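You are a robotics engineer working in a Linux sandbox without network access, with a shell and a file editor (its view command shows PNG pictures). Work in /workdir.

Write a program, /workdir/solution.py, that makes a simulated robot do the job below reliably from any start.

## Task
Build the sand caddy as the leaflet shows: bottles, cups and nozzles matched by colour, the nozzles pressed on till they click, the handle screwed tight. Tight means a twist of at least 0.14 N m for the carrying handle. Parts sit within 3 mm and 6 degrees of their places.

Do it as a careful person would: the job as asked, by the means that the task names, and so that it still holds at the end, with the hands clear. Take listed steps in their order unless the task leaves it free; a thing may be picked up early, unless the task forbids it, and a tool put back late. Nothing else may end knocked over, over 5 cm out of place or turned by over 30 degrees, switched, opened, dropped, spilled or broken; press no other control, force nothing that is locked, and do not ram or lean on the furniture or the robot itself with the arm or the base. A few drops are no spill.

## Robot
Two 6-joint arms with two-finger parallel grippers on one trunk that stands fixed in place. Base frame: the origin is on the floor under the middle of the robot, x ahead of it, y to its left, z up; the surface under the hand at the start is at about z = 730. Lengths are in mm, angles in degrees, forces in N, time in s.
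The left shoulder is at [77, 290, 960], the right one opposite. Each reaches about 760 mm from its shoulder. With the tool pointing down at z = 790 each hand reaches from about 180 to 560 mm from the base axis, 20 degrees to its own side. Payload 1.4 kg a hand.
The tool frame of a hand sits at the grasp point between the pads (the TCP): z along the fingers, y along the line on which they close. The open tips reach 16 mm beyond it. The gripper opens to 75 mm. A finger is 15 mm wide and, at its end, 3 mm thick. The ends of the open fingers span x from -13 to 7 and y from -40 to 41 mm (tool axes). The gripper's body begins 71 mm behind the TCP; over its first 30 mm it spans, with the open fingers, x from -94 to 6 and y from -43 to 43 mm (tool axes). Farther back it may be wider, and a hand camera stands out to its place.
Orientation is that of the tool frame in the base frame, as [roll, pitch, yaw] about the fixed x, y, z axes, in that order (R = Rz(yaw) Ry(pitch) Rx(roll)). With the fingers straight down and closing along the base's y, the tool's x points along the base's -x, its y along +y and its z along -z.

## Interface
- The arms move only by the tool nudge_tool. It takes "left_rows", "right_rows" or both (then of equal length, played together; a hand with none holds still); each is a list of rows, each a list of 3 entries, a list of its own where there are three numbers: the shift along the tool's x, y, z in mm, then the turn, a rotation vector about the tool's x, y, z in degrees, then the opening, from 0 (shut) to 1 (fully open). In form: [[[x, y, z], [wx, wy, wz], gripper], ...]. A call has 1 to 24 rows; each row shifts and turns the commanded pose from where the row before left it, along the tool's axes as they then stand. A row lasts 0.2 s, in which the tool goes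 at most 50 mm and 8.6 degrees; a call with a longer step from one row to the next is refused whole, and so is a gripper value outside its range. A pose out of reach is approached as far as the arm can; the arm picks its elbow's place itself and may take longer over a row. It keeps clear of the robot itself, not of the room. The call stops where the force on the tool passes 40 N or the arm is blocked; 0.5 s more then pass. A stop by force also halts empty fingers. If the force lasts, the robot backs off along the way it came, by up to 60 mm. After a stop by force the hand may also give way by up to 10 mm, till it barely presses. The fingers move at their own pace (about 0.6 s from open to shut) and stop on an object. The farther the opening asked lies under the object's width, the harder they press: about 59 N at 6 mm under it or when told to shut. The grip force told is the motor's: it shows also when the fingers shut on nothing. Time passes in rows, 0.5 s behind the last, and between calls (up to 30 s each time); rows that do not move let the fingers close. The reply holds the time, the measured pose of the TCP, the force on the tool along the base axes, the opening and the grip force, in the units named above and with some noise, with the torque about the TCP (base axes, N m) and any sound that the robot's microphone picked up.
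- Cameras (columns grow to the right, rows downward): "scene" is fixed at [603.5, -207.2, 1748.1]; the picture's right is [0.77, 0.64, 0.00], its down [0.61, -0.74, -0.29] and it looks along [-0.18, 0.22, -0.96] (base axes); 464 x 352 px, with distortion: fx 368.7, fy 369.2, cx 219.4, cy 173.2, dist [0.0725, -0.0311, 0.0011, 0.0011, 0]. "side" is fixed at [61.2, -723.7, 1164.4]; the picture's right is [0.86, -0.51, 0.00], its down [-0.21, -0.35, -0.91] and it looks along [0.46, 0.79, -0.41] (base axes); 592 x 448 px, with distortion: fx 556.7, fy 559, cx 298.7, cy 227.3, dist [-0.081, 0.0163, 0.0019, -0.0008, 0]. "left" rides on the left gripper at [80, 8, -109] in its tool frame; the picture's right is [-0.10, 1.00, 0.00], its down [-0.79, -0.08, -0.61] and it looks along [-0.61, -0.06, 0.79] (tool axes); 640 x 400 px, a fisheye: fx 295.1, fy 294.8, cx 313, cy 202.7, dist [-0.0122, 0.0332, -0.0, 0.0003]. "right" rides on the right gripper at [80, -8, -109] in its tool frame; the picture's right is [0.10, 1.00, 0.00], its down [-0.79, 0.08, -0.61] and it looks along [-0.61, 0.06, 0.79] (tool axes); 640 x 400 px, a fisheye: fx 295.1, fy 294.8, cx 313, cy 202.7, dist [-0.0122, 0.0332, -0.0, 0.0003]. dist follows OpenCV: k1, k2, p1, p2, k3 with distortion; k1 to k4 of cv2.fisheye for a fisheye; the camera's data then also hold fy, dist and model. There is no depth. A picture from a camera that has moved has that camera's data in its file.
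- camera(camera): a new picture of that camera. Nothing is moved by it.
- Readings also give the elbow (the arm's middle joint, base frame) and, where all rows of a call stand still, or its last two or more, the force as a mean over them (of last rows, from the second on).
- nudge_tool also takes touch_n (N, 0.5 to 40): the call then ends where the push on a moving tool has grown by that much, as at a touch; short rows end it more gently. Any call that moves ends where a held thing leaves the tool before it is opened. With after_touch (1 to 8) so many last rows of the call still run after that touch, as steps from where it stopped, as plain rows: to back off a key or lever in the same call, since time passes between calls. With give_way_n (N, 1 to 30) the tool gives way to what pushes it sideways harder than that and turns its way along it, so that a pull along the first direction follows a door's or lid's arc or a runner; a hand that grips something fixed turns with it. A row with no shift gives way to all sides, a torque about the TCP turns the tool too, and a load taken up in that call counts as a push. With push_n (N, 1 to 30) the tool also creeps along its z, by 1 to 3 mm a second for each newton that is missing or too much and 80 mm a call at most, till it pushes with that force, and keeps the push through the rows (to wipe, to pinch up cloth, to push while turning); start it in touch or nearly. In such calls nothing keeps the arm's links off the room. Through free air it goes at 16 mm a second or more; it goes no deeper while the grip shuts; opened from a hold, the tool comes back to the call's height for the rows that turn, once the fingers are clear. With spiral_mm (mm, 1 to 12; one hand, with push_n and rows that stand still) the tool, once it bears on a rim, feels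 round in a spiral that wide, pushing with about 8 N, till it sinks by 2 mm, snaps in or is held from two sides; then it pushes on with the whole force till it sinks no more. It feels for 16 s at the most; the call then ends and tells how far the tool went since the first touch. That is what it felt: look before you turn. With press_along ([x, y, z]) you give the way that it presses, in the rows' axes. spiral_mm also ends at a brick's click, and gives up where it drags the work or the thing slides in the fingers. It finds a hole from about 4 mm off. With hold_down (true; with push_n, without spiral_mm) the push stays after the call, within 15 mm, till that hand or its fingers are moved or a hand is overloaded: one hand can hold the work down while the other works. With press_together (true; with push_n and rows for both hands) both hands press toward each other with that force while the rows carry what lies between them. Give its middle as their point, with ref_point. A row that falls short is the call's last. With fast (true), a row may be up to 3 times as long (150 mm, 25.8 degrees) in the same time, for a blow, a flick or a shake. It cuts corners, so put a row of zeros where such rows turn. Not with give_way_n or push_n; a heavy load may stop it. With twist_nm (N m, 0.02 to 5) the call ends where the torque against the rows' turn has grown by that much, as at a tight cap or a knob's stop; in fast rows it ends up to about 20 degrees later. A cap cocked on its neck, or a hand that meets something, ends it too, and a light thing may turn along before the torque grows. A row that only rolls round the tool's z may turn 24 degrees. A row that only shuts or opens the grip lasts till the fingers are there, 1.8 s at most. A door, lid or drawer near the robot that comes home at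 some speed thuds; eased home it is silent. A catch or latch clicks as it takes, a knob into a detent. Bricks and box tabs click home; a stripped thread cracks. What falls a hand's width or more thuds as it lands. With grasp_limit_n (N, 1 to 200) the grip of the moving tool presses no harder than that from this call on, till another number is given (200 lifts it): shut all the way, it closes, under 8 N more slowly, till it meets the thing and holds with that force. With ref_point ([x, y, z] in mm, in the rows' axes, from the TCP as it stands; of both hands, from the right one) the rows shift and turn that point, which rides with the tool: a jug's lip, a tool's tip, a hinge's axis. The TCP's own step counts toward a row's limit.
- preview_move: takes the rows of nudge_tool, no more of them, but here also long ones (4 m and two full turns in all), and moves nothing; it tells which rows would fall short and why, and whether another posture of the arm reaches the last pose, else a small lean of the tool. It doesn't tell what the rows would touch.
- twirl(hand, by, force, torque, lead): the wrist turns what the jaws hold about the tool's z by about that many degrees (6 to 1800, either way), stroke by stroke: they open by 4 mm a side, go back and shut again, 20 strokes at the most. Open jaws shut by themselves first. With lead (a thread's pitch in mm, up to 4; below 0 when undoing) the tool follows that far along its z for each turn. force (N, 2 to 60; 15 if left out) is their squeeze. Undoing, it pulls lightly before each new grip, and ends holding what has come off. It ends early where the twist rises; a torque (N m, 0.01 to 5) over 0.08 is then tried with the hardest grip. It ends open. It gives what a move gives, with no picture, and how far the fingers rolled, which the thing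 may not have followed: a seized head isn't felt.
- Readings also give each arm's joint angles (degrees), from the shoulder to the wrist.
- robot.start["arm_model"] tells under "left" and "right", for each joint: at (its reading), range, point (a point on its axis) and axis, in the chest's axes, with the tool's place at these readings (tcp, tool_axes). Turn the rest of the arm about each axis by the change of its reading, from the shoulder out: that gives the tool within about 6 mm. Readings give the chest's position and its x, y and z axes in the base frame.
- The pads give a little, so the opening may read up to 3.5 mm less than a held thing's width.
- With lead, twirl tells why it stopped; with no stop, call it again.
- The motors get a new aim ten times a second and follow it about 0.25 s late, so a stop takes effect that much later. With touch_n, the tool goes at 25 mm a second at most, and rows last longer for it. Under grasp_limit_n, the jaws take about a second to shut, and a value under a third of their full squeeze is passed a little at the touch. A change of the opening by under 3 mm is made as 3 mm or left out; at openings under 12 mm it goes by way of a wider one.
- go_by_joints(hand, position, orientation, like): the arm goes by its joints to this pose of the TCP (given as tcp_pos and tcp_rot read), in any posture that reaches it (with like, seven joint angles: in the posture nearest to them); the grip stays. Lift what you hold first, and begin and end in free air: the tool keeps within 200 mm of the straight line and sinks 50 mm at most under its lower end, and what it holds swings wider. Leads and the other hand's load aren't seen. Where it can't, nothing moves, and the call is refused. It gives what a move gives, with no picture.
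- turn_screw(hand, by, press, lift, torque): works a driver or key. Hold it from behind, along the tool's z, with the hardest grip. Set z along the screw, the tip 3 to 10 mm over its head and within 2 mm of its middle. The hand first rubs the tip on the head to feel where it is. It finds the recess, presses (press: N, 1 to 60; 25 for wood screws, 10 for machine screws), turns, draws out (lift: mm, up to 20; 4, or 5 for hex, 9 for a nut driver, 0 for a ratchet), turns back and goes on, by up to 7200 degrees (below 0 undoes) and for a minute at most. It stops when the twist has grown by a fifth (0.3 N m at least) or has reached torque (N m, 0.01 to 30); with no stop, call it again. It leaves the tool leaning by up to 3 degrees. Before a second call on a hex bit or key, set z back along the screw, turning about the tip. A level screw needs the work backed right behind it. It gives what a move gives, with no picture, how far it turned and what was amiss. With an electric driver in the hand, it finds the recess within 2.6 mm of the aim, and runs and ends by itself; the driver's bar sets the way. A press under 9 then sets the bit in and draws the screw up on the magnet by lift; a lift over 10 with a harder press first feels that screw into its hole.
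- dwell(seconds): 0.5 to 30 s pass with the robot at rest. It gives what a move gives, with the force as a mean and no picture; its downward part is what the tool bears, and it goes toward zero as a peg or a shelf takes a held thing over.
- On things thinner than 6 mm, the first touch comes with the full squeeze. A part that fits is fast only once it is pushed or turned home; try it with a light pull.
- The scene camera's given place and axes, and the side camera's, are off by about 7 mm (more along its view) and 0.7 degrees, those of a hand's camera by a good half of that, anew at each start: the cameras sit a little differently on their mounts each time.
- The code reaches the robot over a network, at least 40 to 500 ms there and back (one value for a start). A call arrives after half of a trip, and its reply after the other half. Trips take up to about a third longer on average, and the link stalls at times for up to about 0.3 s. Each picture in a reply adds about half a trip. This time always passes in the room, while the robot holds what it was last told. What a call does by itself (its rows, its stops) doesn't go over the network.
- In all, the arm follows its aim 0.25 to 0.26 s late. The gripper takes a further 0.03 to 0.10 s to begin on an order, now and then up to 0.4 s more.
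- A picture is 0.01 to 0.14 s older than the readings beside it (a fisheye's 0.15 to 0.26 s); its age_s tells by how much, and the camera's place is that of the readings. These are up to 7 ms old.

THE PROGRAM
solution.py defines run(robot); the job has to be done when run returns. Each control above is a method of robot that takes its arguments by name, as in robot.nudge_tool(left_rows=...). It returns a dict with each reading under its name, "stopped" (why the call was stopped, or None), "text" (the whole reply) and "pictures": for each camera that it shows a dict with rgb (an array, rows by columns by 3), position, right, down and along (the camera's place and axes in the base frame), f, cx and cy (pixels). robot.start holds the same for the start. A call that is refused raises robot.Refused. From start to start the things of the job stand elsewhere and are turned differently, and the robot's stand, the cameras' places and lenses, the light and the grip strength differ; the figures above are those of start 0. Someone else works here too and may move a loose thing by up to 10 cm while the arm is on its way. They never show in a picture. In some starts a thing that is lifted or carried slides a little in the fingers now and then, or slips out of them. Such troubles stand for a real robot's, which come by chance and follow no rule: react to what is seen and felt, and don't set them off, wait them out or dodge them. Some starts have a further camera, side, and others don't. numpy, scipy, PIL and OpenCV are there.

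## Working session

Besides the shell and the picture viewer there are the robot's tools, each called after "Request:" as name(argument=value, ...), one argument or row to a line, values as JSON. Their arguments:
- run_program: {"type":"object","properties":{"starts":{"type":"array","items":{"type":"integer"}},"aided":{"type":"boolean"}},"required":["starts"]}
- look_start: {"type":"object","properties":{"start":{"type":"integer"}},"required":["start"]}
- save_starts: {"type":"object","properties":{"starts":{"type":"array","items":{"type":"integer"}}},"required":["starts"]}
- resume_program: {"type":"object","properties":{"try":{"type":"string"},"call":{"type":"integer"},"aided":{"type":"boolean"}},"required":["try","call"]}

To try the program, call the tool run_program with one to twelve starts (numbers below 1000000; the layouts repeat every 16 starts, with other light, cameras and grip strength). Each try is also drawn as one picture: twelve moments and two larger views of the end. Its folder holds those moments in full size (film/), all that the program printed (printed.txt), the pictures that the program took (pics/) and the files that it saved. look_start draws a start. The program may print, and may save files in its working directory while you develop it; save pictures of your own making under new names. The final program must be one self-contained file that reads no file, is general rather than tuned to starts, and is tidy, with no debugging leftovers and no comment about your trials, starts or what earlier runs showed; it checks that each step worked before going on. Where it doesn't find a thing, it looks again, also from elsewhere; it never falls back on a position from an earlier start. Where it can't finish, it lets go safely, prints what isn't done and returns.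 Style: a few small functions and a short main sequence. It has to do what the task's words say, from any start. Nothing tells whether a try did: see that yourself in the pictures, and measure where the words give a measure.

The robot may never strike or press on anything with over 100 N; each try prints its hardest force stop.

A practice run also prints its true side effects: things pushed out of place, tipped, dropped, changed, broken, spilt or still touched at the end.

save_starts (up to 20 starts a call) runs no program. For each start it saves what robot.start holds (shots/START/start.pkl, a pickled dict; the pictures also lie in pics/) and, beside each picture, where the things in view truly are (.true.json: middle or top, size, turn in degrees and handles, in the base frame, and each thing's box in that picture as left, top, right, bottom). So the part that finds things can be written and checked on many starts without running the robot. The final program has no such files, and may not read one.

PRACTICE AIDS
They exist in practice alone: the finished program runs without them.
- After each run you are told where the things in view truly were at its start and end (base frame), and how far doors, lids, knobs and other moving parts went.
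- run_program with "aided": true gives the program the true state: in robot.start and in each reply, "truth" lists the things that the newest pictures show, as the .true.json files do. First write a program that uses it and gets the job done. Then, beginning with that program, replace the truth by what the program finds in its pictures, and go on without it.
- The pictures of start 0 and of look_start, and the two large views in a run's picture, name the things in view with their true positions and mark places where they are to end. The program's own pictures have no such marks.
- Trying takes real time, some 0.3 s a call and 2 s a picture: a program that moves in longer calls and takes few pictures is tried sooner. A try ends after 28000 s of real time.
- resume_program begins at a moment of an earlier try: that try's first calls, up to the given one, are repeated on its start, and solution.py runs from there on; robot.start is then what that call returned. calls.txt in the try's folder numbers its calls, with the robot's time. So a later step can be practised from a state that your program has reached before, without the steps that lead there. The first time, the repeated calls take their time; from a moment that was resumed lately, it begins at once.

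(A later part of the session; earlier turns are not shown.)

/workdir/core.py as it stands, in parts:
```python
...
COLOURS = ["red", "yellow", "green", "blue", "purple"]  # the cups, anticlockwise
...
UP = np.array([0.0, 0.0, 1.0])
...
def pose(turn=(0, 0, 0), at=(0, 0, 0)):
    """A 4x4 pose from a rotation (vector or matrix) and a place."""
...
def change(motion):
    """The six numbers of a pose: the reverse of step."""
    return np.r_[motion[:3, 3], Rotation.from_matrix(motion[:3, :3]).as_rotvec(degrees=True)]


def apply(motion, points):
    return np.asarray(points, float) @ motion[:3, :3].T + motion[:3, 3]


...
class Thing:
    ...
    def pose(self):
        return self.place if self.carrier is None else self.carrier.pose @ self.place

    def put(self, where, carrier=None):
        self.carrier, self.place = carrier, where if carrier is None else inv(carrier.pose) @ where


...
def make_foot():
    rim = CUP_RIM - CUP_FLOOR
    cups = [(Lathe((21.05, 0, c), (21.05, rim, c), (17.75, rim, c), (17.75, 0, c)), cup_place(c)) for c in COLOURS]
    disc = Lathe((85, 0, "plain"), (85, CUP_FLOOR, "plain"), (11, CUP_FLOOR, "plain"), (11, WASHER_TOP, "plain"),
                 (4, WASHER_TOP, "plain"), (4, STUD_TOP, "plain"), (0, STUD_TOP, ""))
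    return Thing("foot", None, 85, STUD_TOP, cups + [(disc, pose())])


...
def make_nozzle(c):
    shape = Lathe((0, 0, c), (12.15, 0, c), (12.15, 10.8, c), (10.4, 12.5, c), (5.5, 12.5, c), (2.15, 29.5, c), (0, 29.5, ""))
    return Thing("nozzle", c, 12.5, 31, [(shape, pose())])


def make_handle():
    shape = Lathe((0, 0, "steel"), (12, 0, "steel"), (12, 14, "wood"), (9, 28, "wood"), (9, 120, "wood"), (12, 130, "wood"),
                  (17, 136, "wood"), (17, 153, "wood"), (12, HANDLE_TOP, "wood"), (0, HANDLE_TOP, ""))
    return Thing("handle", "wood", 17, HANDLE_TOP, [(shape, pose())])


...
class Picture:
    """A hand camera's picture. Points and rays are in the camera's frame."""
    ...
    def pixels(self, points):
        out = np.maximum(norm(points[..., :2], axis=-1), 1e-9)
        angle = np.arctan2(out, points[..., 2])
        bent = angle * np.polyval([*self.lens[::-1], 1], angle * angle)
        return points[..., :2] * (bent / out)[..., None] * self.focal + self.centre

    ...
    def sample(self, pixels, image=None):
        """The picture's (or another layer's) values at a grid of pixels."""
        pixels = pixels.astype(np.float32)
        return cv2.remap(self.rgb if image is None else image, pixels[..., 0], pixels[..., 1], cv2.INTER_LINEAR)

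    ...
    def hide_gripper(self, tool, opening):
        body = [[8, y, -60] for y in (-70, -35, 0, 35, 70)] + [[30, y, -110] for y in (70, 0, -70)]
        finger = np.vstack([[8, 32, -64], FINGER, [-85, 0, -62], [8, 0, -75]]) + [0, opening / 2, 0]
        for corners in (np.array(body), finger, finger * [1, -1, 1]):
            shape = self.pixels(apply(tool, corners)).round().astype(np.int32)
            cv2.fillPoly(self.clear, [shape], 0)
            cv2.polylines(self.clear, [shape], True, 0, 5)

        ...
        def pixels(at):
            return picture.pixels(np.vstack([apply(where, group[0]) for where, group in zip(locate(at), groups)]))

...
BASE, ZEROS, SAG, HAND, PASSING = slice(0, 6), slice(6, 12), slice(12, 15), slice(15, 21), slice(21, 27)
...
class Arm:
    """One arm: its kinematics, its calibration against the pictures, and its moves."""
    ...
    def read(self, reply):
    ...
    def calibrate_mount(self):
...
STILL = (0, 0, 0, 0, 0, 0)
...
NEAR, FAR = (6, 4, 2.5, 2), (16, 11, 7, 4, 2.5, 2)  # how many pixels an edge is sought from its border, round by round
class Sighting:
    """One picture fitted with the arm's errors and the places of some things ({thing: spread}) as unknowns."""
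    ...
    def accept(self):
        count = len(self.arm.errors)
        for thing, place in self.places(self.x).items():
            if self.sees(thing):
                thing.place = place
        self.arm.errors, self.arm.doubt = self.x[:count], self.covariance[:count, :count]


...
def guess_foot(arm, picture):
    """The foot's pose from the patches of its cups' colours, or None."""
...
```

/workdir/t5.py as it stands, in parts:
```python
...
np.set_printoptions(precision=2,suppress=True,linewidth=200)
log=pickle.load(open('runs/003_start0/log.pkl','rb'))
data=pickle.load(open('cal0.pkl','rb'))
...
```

View /workdir/pics/m.png

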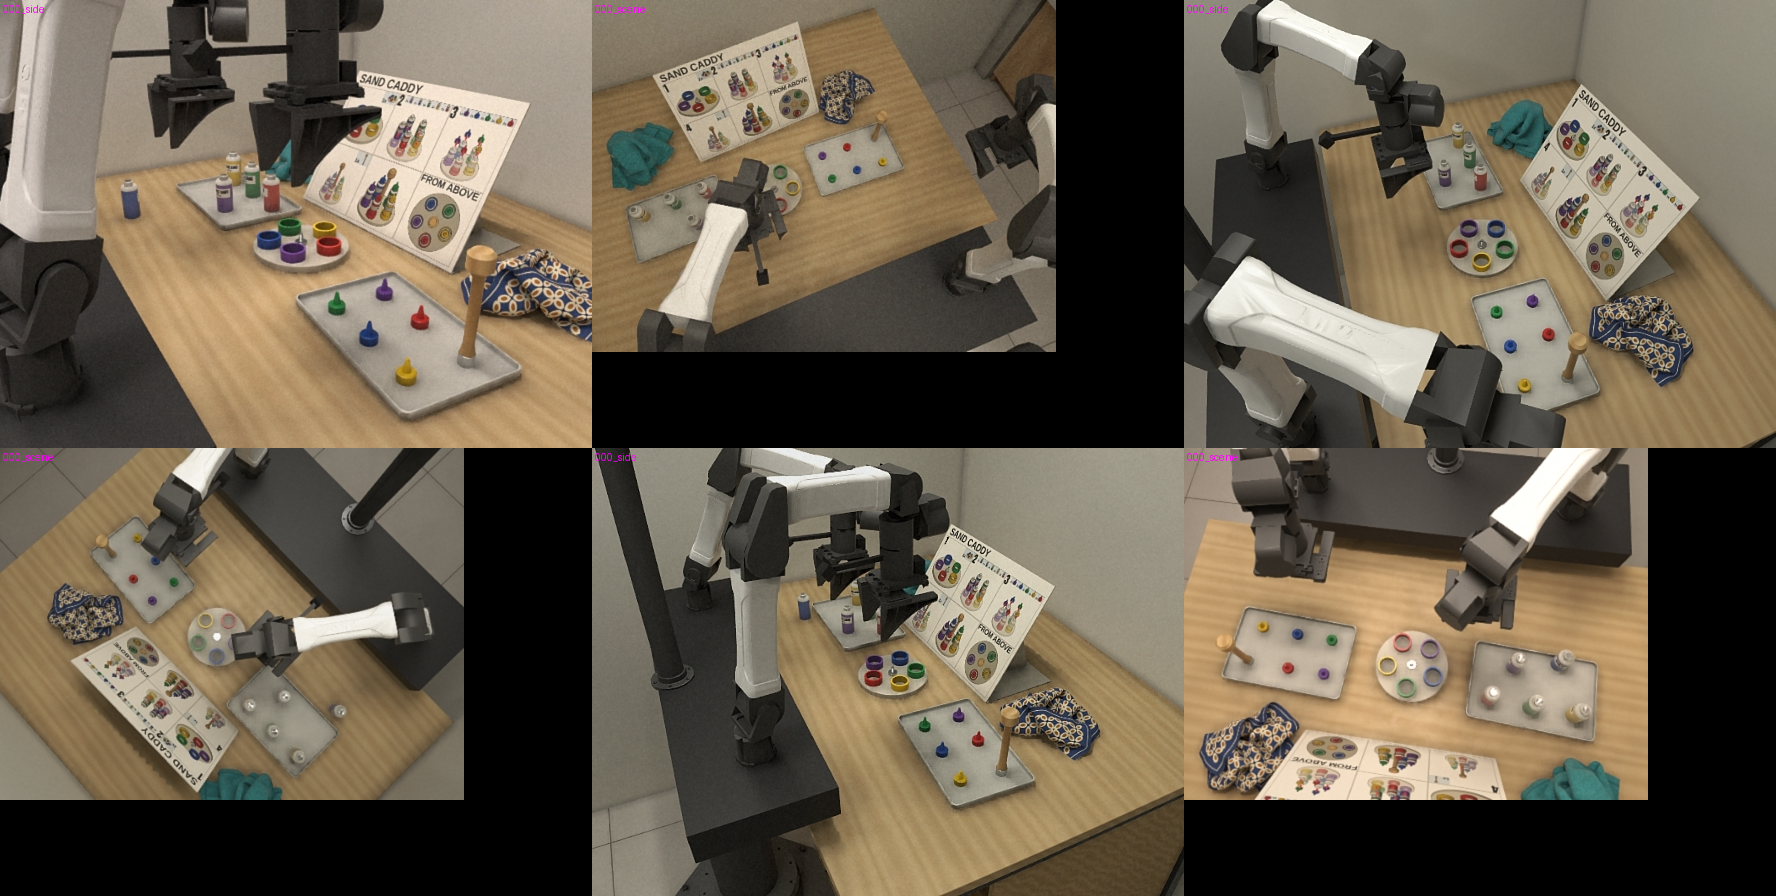

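```bash
cd /workdir && python3 mont.py shots/{0,1,2,3,4,5,6,7,8,9,10,11,12,13,14,15}/pics/000_scene.png -c 4 -s 1 -o pics/m.png; ls shots/*/pics/000_side.png; cat mont.py
```

```text
shots/0/pics/000_side.png
shots/1/pics/000_side.png
shots/10/pics/000_side.png
shots/11/pics/000_side.png
shots/12/pics/000_side.png
shots/13/pics/000_side.png
shots/14/pics/000_side.png
shots/15/pics/000_side.png
shots/2/pics/000_side.png
shots/3/pics/000_side.png
shots/4/pics/000_side.png
shots/5/pics/000_side.png
shots/6/pics/000_side.png
shots/7/pics/000_side.png
shots/8/pics/000_side.png
shots/9/pics/000_side.png
import sys
from PIL import Image, ImageDraw
def mont(out,files,cols=2,scale=1.0,crop=None):
    ims=[Image.open(f).convert('RGB') for f in files]
    if crop: ims=[i.crop(crop) for i in ims]
    ims=[i.resize((int(i.width*scale),int(i.height*scale)),Image.LANCZOS) for i in ims]
    w=max(i.width for i in ims);h=max(i.height for i in ims)
    M=Image.new('RGB',(w*cols,h*((len(ims)+cols-1)//cols)))
    for k,(im,f) in enumerate(zip(ims,files)):
        ImageDraw.Draw(im).text((3,3),f.split('/')[-1][:-4],fill=(255,0,255))
        M.paste(im,((k%cols)*w,(k//cols)*h))
    M.save(out)
if __name__=='__main__':
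    import argparse
    a=argparse.ArgumentParser();a.add_argument('files',nargs='+');a.add_argument('-o',default='pics/m.png');a.add_argument('-c',type=int,default=2);a.add_argument('-s',type=float,default=1);a.add_argument('-r',default=None)
    a=a.parse_args(); mont(a.o,a.files,a.c,a.s,tuple(map(int,a.r.split(','))) if a.r else None)
```

View /workdir/pics/m.png

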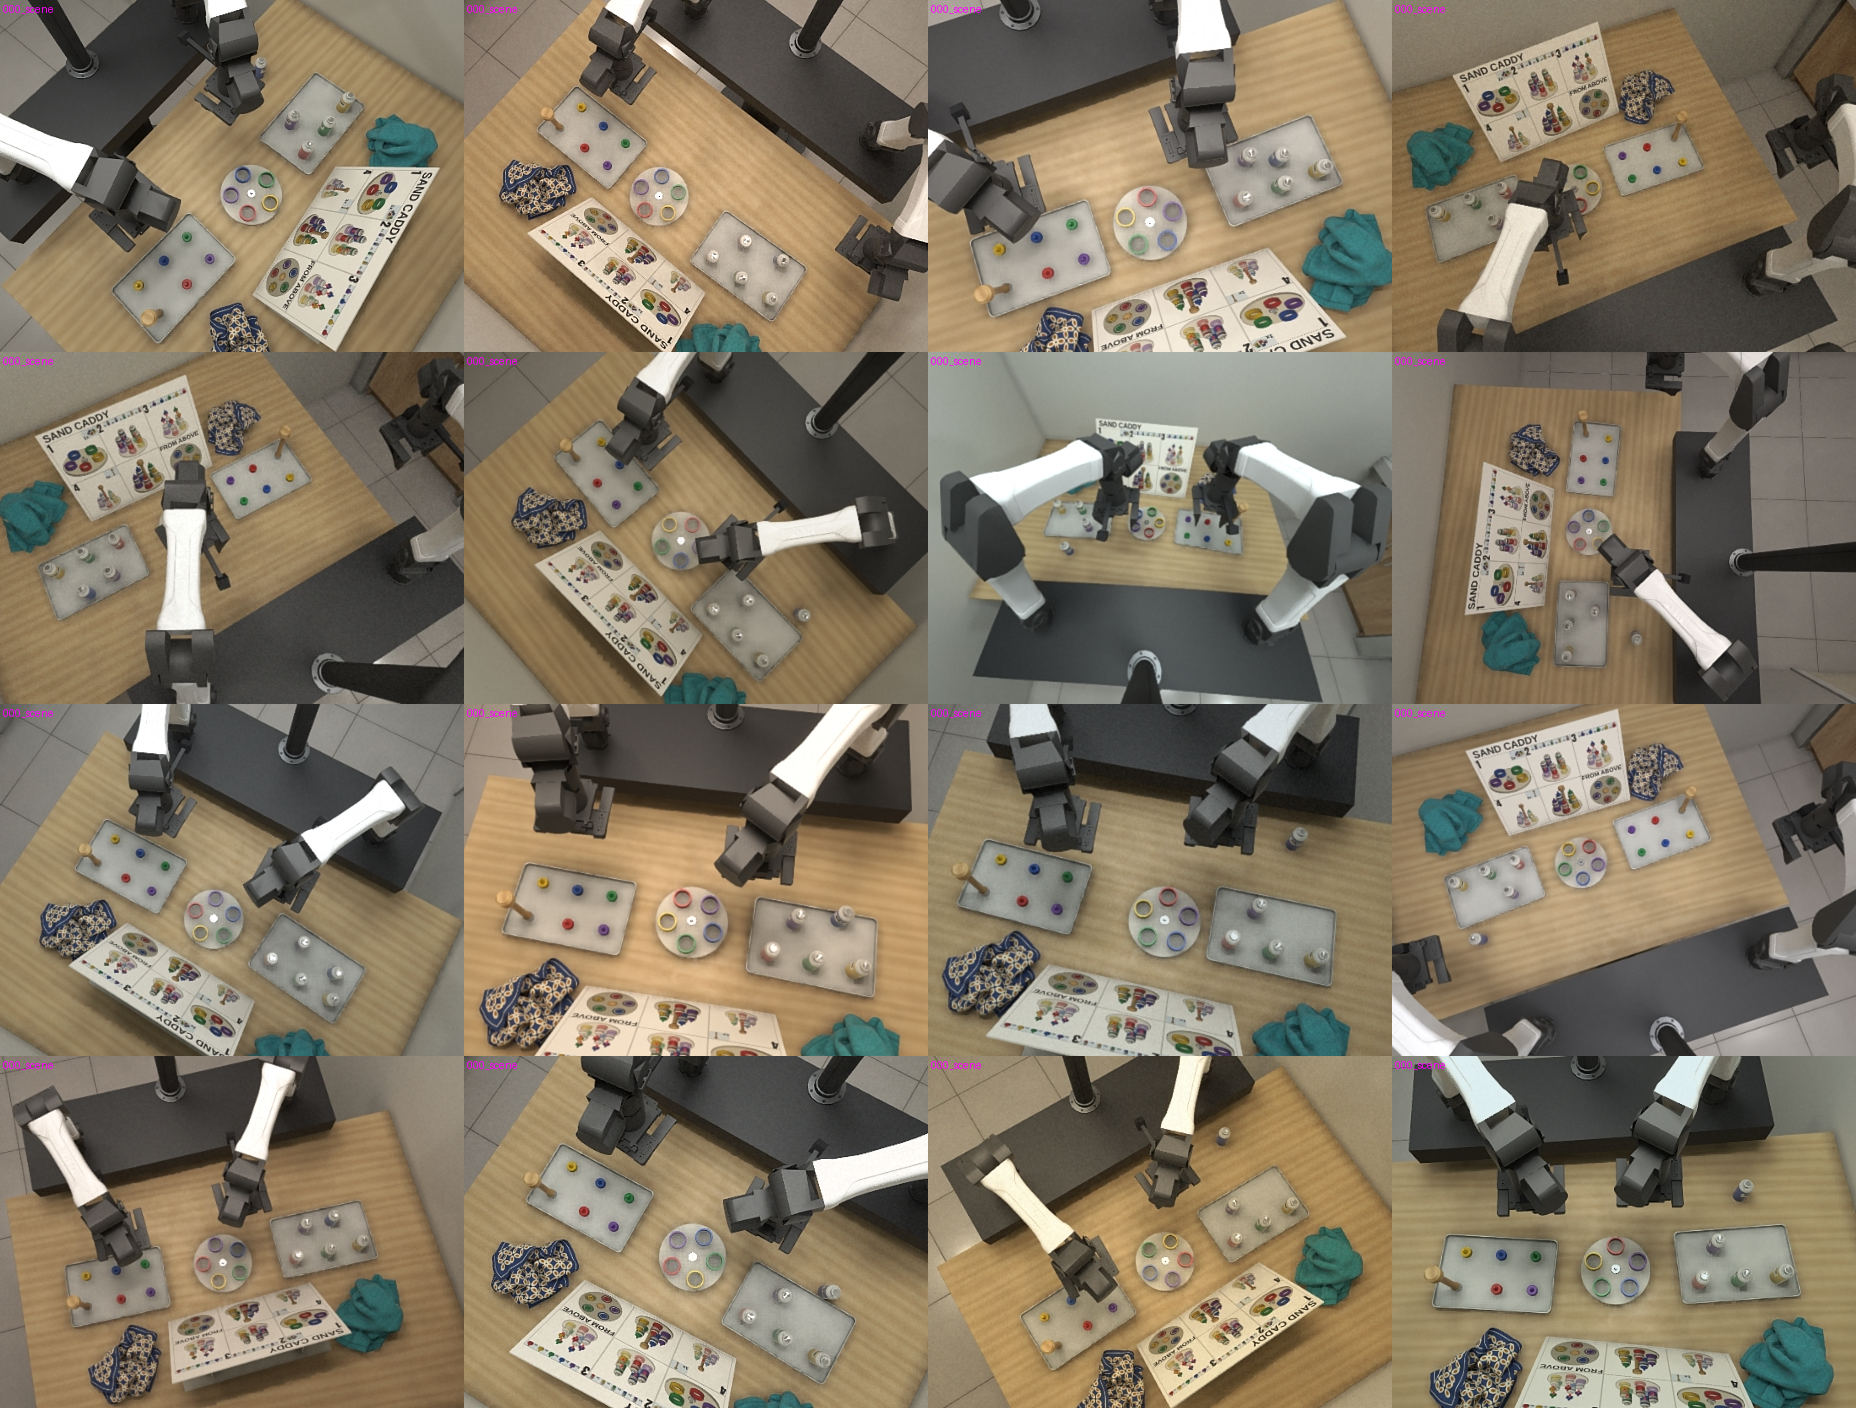

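```bash
cd /workdir && python3 mont.py runs/003_start0/pics/{048,050,053,055,057}_right.png runs/005_start0/pics/000_right.png -c 3 -s 1 -o pics/m.png; ls runs/003_start0; cat t11.py | head -40
```

```text
calls.txt
film
film.png
log.pkl
pics
printed.txt
solution.py
import pickle,numpy as np,sys
from kin import *; from devlib import *
np.set_printoptions(precision=2,suppress=True,linewidth=200)
for run in('004_start8','004_start12'):
  log=pickle.load(open(f'runs/{run}/log.pkl','rb'))
  for h in('left','right'):
    k=Kin(log[0],h); A=[];B=[]
    for r in log[1:]:
        if h not in r['pictures']: continue
        q=k.ik(T(R_of(r,h),p_of(r,h)),np.array(r[h+'_joint angles'])[J]); qc=k.ik(T(r['cmd'][h][1],r['cmd'][h][0]),q)
        M,ax,pt,_=k.fk(q,True); tau=np.cross(ax,M[:3,3]-pt)@r[h+'_wrist_force']/1000+ax@r[h+'_torque']
        A.append(np.radians(qc-q));B.append(tau)
    A=np.array(A);B=np.array(B)
    print(run,h,[np.polyfit(A[:,j],B[:,j],1).round(2).tolist() for j in range(6)],[np.corrcoef(A[:,j],B[:,j])[0,1].round(2) for j in range(6)])
```

View /workdir/pics/m.png

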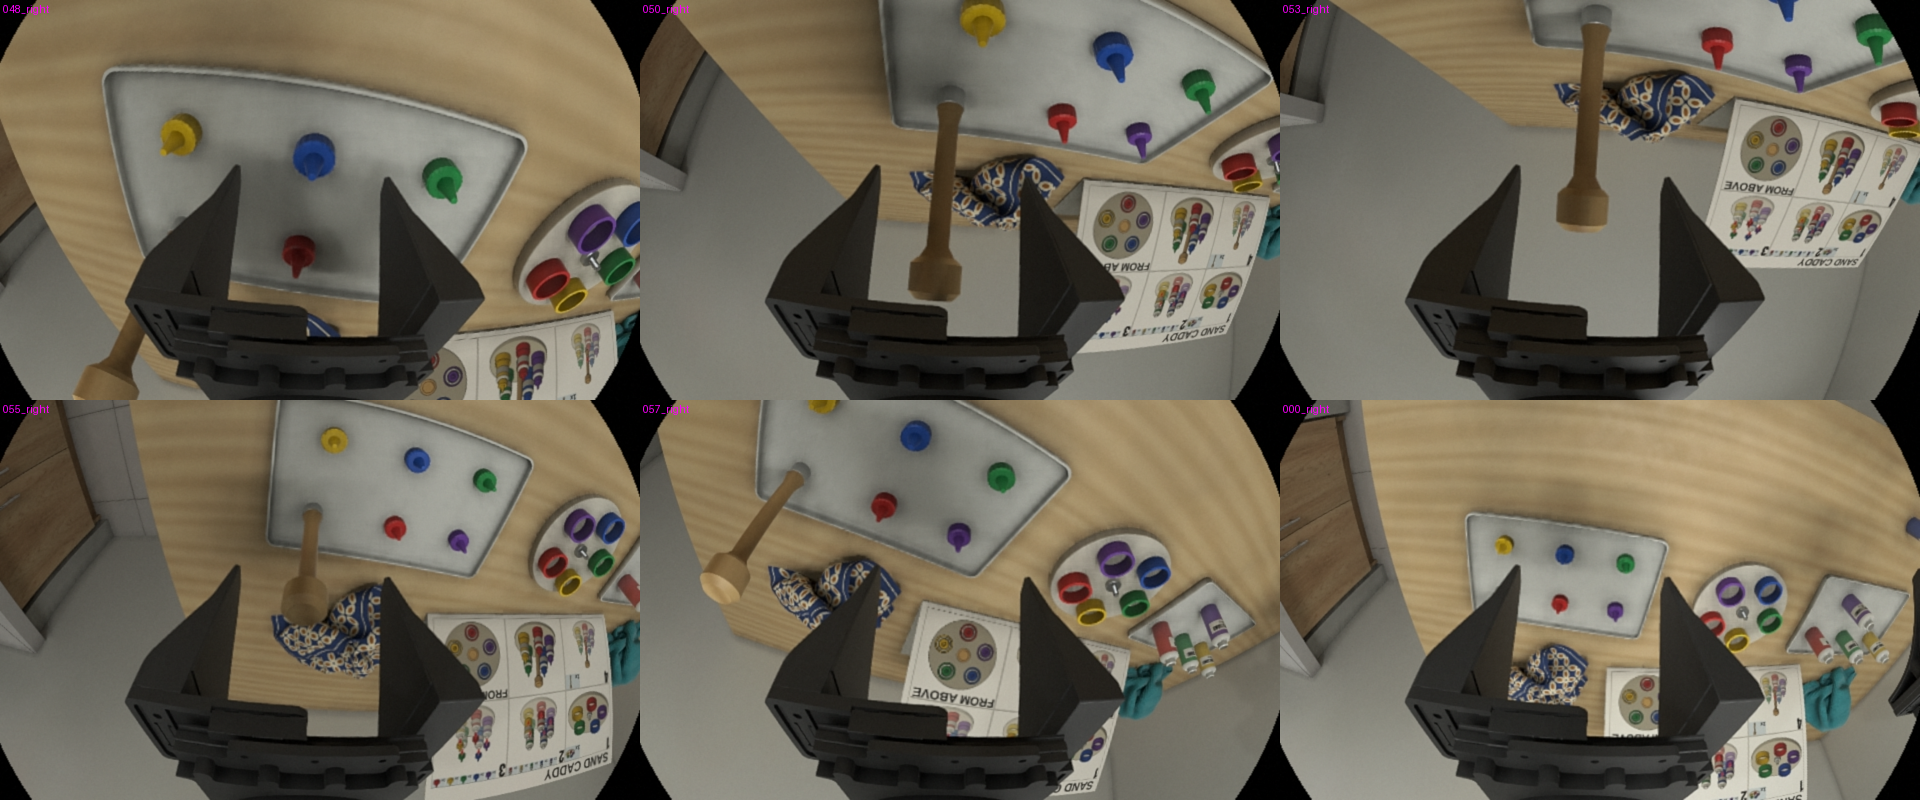

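```bash
cd /workdir && cat > t13.py <<'E'
import pickle,types
from core import *
np.set_printoptions(precision=2,suppress=True,linewidth=200)
log=pickle.load(open('runs/003_start0/log.pkl','rb'))
rob=types.SimpleNamespace(start=log[0]); R=Arm(rob,'right'); R.calibrate_mount()
T={t['name']:t for t in log[0]['truth']}
foot=make_foot(); foot.put(pose((0,0,28-90),(512,38,730)))
noz={c:make_nozzle(c) for c in COLOURS}
for c in COLOURS: noz[c].put(pose(at=(*T[c+' nozzle']['centre'][:2],734)))
h=make_handle(); h.put(pose(at=(525,-349,734)))
def pic(r):
    R.read(r); p=Picture(r['pictures']['right']); p.hide_gripper(inv(R.mount),R.opening); return p
p=pic(log[0]); g=guess_foot(R,p); R.errors[BASE]=change(pose(at=-R.base)@foot.pose@inv(g)@pose(at=R.base))
things=[foot,*noz.values()]
out=[]
for i,r in enumerate(log):
    if 'right' not in r['pictures']: continue
    p=pic(r); loose={foot:STILL,**{n:(.5,.5,0,0,0,0) for n in noz.values()}}
    s=Sighting(R,p,things,loose,FAR); s.accept(); print(i,{t.name:round(m,2) for t,m in s.match.items()})
    if i>=23:
        cam=R.pose@R.mount; c=h.pose[:3,3]; v=c-cam[:3,3]; u=np.cross(v,UP); u/=norm(u)
        a,z=np.meshgrid(np.arange(-30,30,1/6),np.arange(170,-12,-1/6))
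        P=c+a[...,None]*u+z[...,None]*UP
        im=np.clip(p.sample(p.pixels(apply(inv(cam),P)))*1.5,0,255).astype(np.uint8)[...,::-1].copy()
        for zz in range(0,170,10): cv2.line(im,(0,(170-zz)*6),(40,(170-zz)*6),(0,0,255)); cv2.putText(im,str(zz),(0,(170-zz)*6-2),0,.4,(0,0,255))
        for aa in range(-20,21,5): cv2.line(im,((aa+30)*6,1060),((aa+30)*6,1090),(0,0,255))
        out.append(im); print('cam',cam[:3,3])
cv2.imwrite('pics/m.png',np.hstack(out))
E
python3 t13.py
```

```text
0 {'foot': 0.94, 'red nozzle': 1.0, 'yellow nozzle': 0.97, 'green nozzle': 1.0, 'blue nozzle': 1.0, 'purple nozzle': 1.0}
19 {'foot': 0.9, 'red nozzle': 1.0, 'yellow nozzle': 1.0, 'green nozzle': 1.0, 'blue nozzle': 1.0, 'purple nozzle': 1.0}
20 {'foot': 0.95, 'red nozzle': 1.0, 'yellow nozzle': 0.99, 'green nozzle': 1.0, 'blue nozzle': 1.0, 'purple nozzle': 0.0}
21 {'foot': 0.94, 'red nozzle': 0.96, 'yellow nozzle': 1.0, 'green nozzle': 1.0, 'blue nozzle': 0.93, 'purple nozzle': 0.76}
22 {'foot': 0.91, 'red nozzle': 1.0, 'yellow nozzle': 0.96, 'green nozzle': 1.0, 'blue nozzle': 1.0, 'purple nozzle': 0.0}
23 {'foot': 0.46, 'red nozzle': 1.0, 'yellow nozzle': 1.0, 'green nozzle': 1.0, 'blue nozzle': 1.0, 'purple nozzle': 0.98}
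cam [ 333.62 -343.23  878.86]
24 {'foot': 0.69, 'red nozzle': 1.0, 'yellow nozzle': 0.0, 'green nozzle': 0.94, 'blue nozzle': 0.68, 'purple nozzle': 0.96}
cam [ 332.68 -343.91  856.45]
25 {'foot': 0.84, 'red nozzle': 1.0, 'yellow nozzle': 0.82, 'green nozzle': 1.0, 'blue nozzle': 1.0, 'purple nozzle': 1.0}
cam [ 370.74 -345.36 1027.11]
26 {'foot': 0.87, 'red nozzle': 1.0, 'yellow nozzle': 0.68, 'green nozzle': 1.0, 'blue nozzle': 1.0, 'purple nozzle': 1.0}
cam [ 343.74 -243.77  975.66]
27 {'foot': 0.97, 'red nozzle': 0.0, 'yellow nozzle': 0.0, 'green nozzle': 0.0, 'blue nozzle': 0.0, 'purple nozzle': 1.0}
cam [396.6  -51.63 932.52]
28 {'foot': 0.92, 'red nozzle': 0.0, 'yellow nozzle': 0.0, 'green nozzle': 0.0, 'blue nozzle': 0.0, 'purple nozzle': 1.0}
cam [385.95 -59.39 847.32]
29 {'foot': 0.96, 'red nozzle': 0.0, 'yellow nozzle': 0.0, 'green nozzle': 0.0, 'blue nozzle': 0.0, 'purple nozzle': 0.0}
cam [462.11 -91.69 916.01]
30 {'foot': 0.93, 'red nozzle': 1.0, 'yellow nozzle': 0.0, 'green nozzle': 1.0, 'blue nozzle': 0.64, 'purple nozzle': 1.0}
cam [375.16  14.25 910.32]
31 {'foot': 0.01, 'red nozzle': 0.0, 'yellow nozzle': 0.0, 'green nozzle': 0.0, 'blue nozzle': 0.0, 'purple nozzle': 0.0}
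cam [380.36  -3.81 920.72]
32 {'foot': 0.0, 'red nozzle': 0.0, 'yellow nozzle': 0.0, 'green nozzle': 0.0, 'blue nozzle': 0.0, 'purple nozzle': 0.0}
cam [382.04 -30.78 878.81]
```

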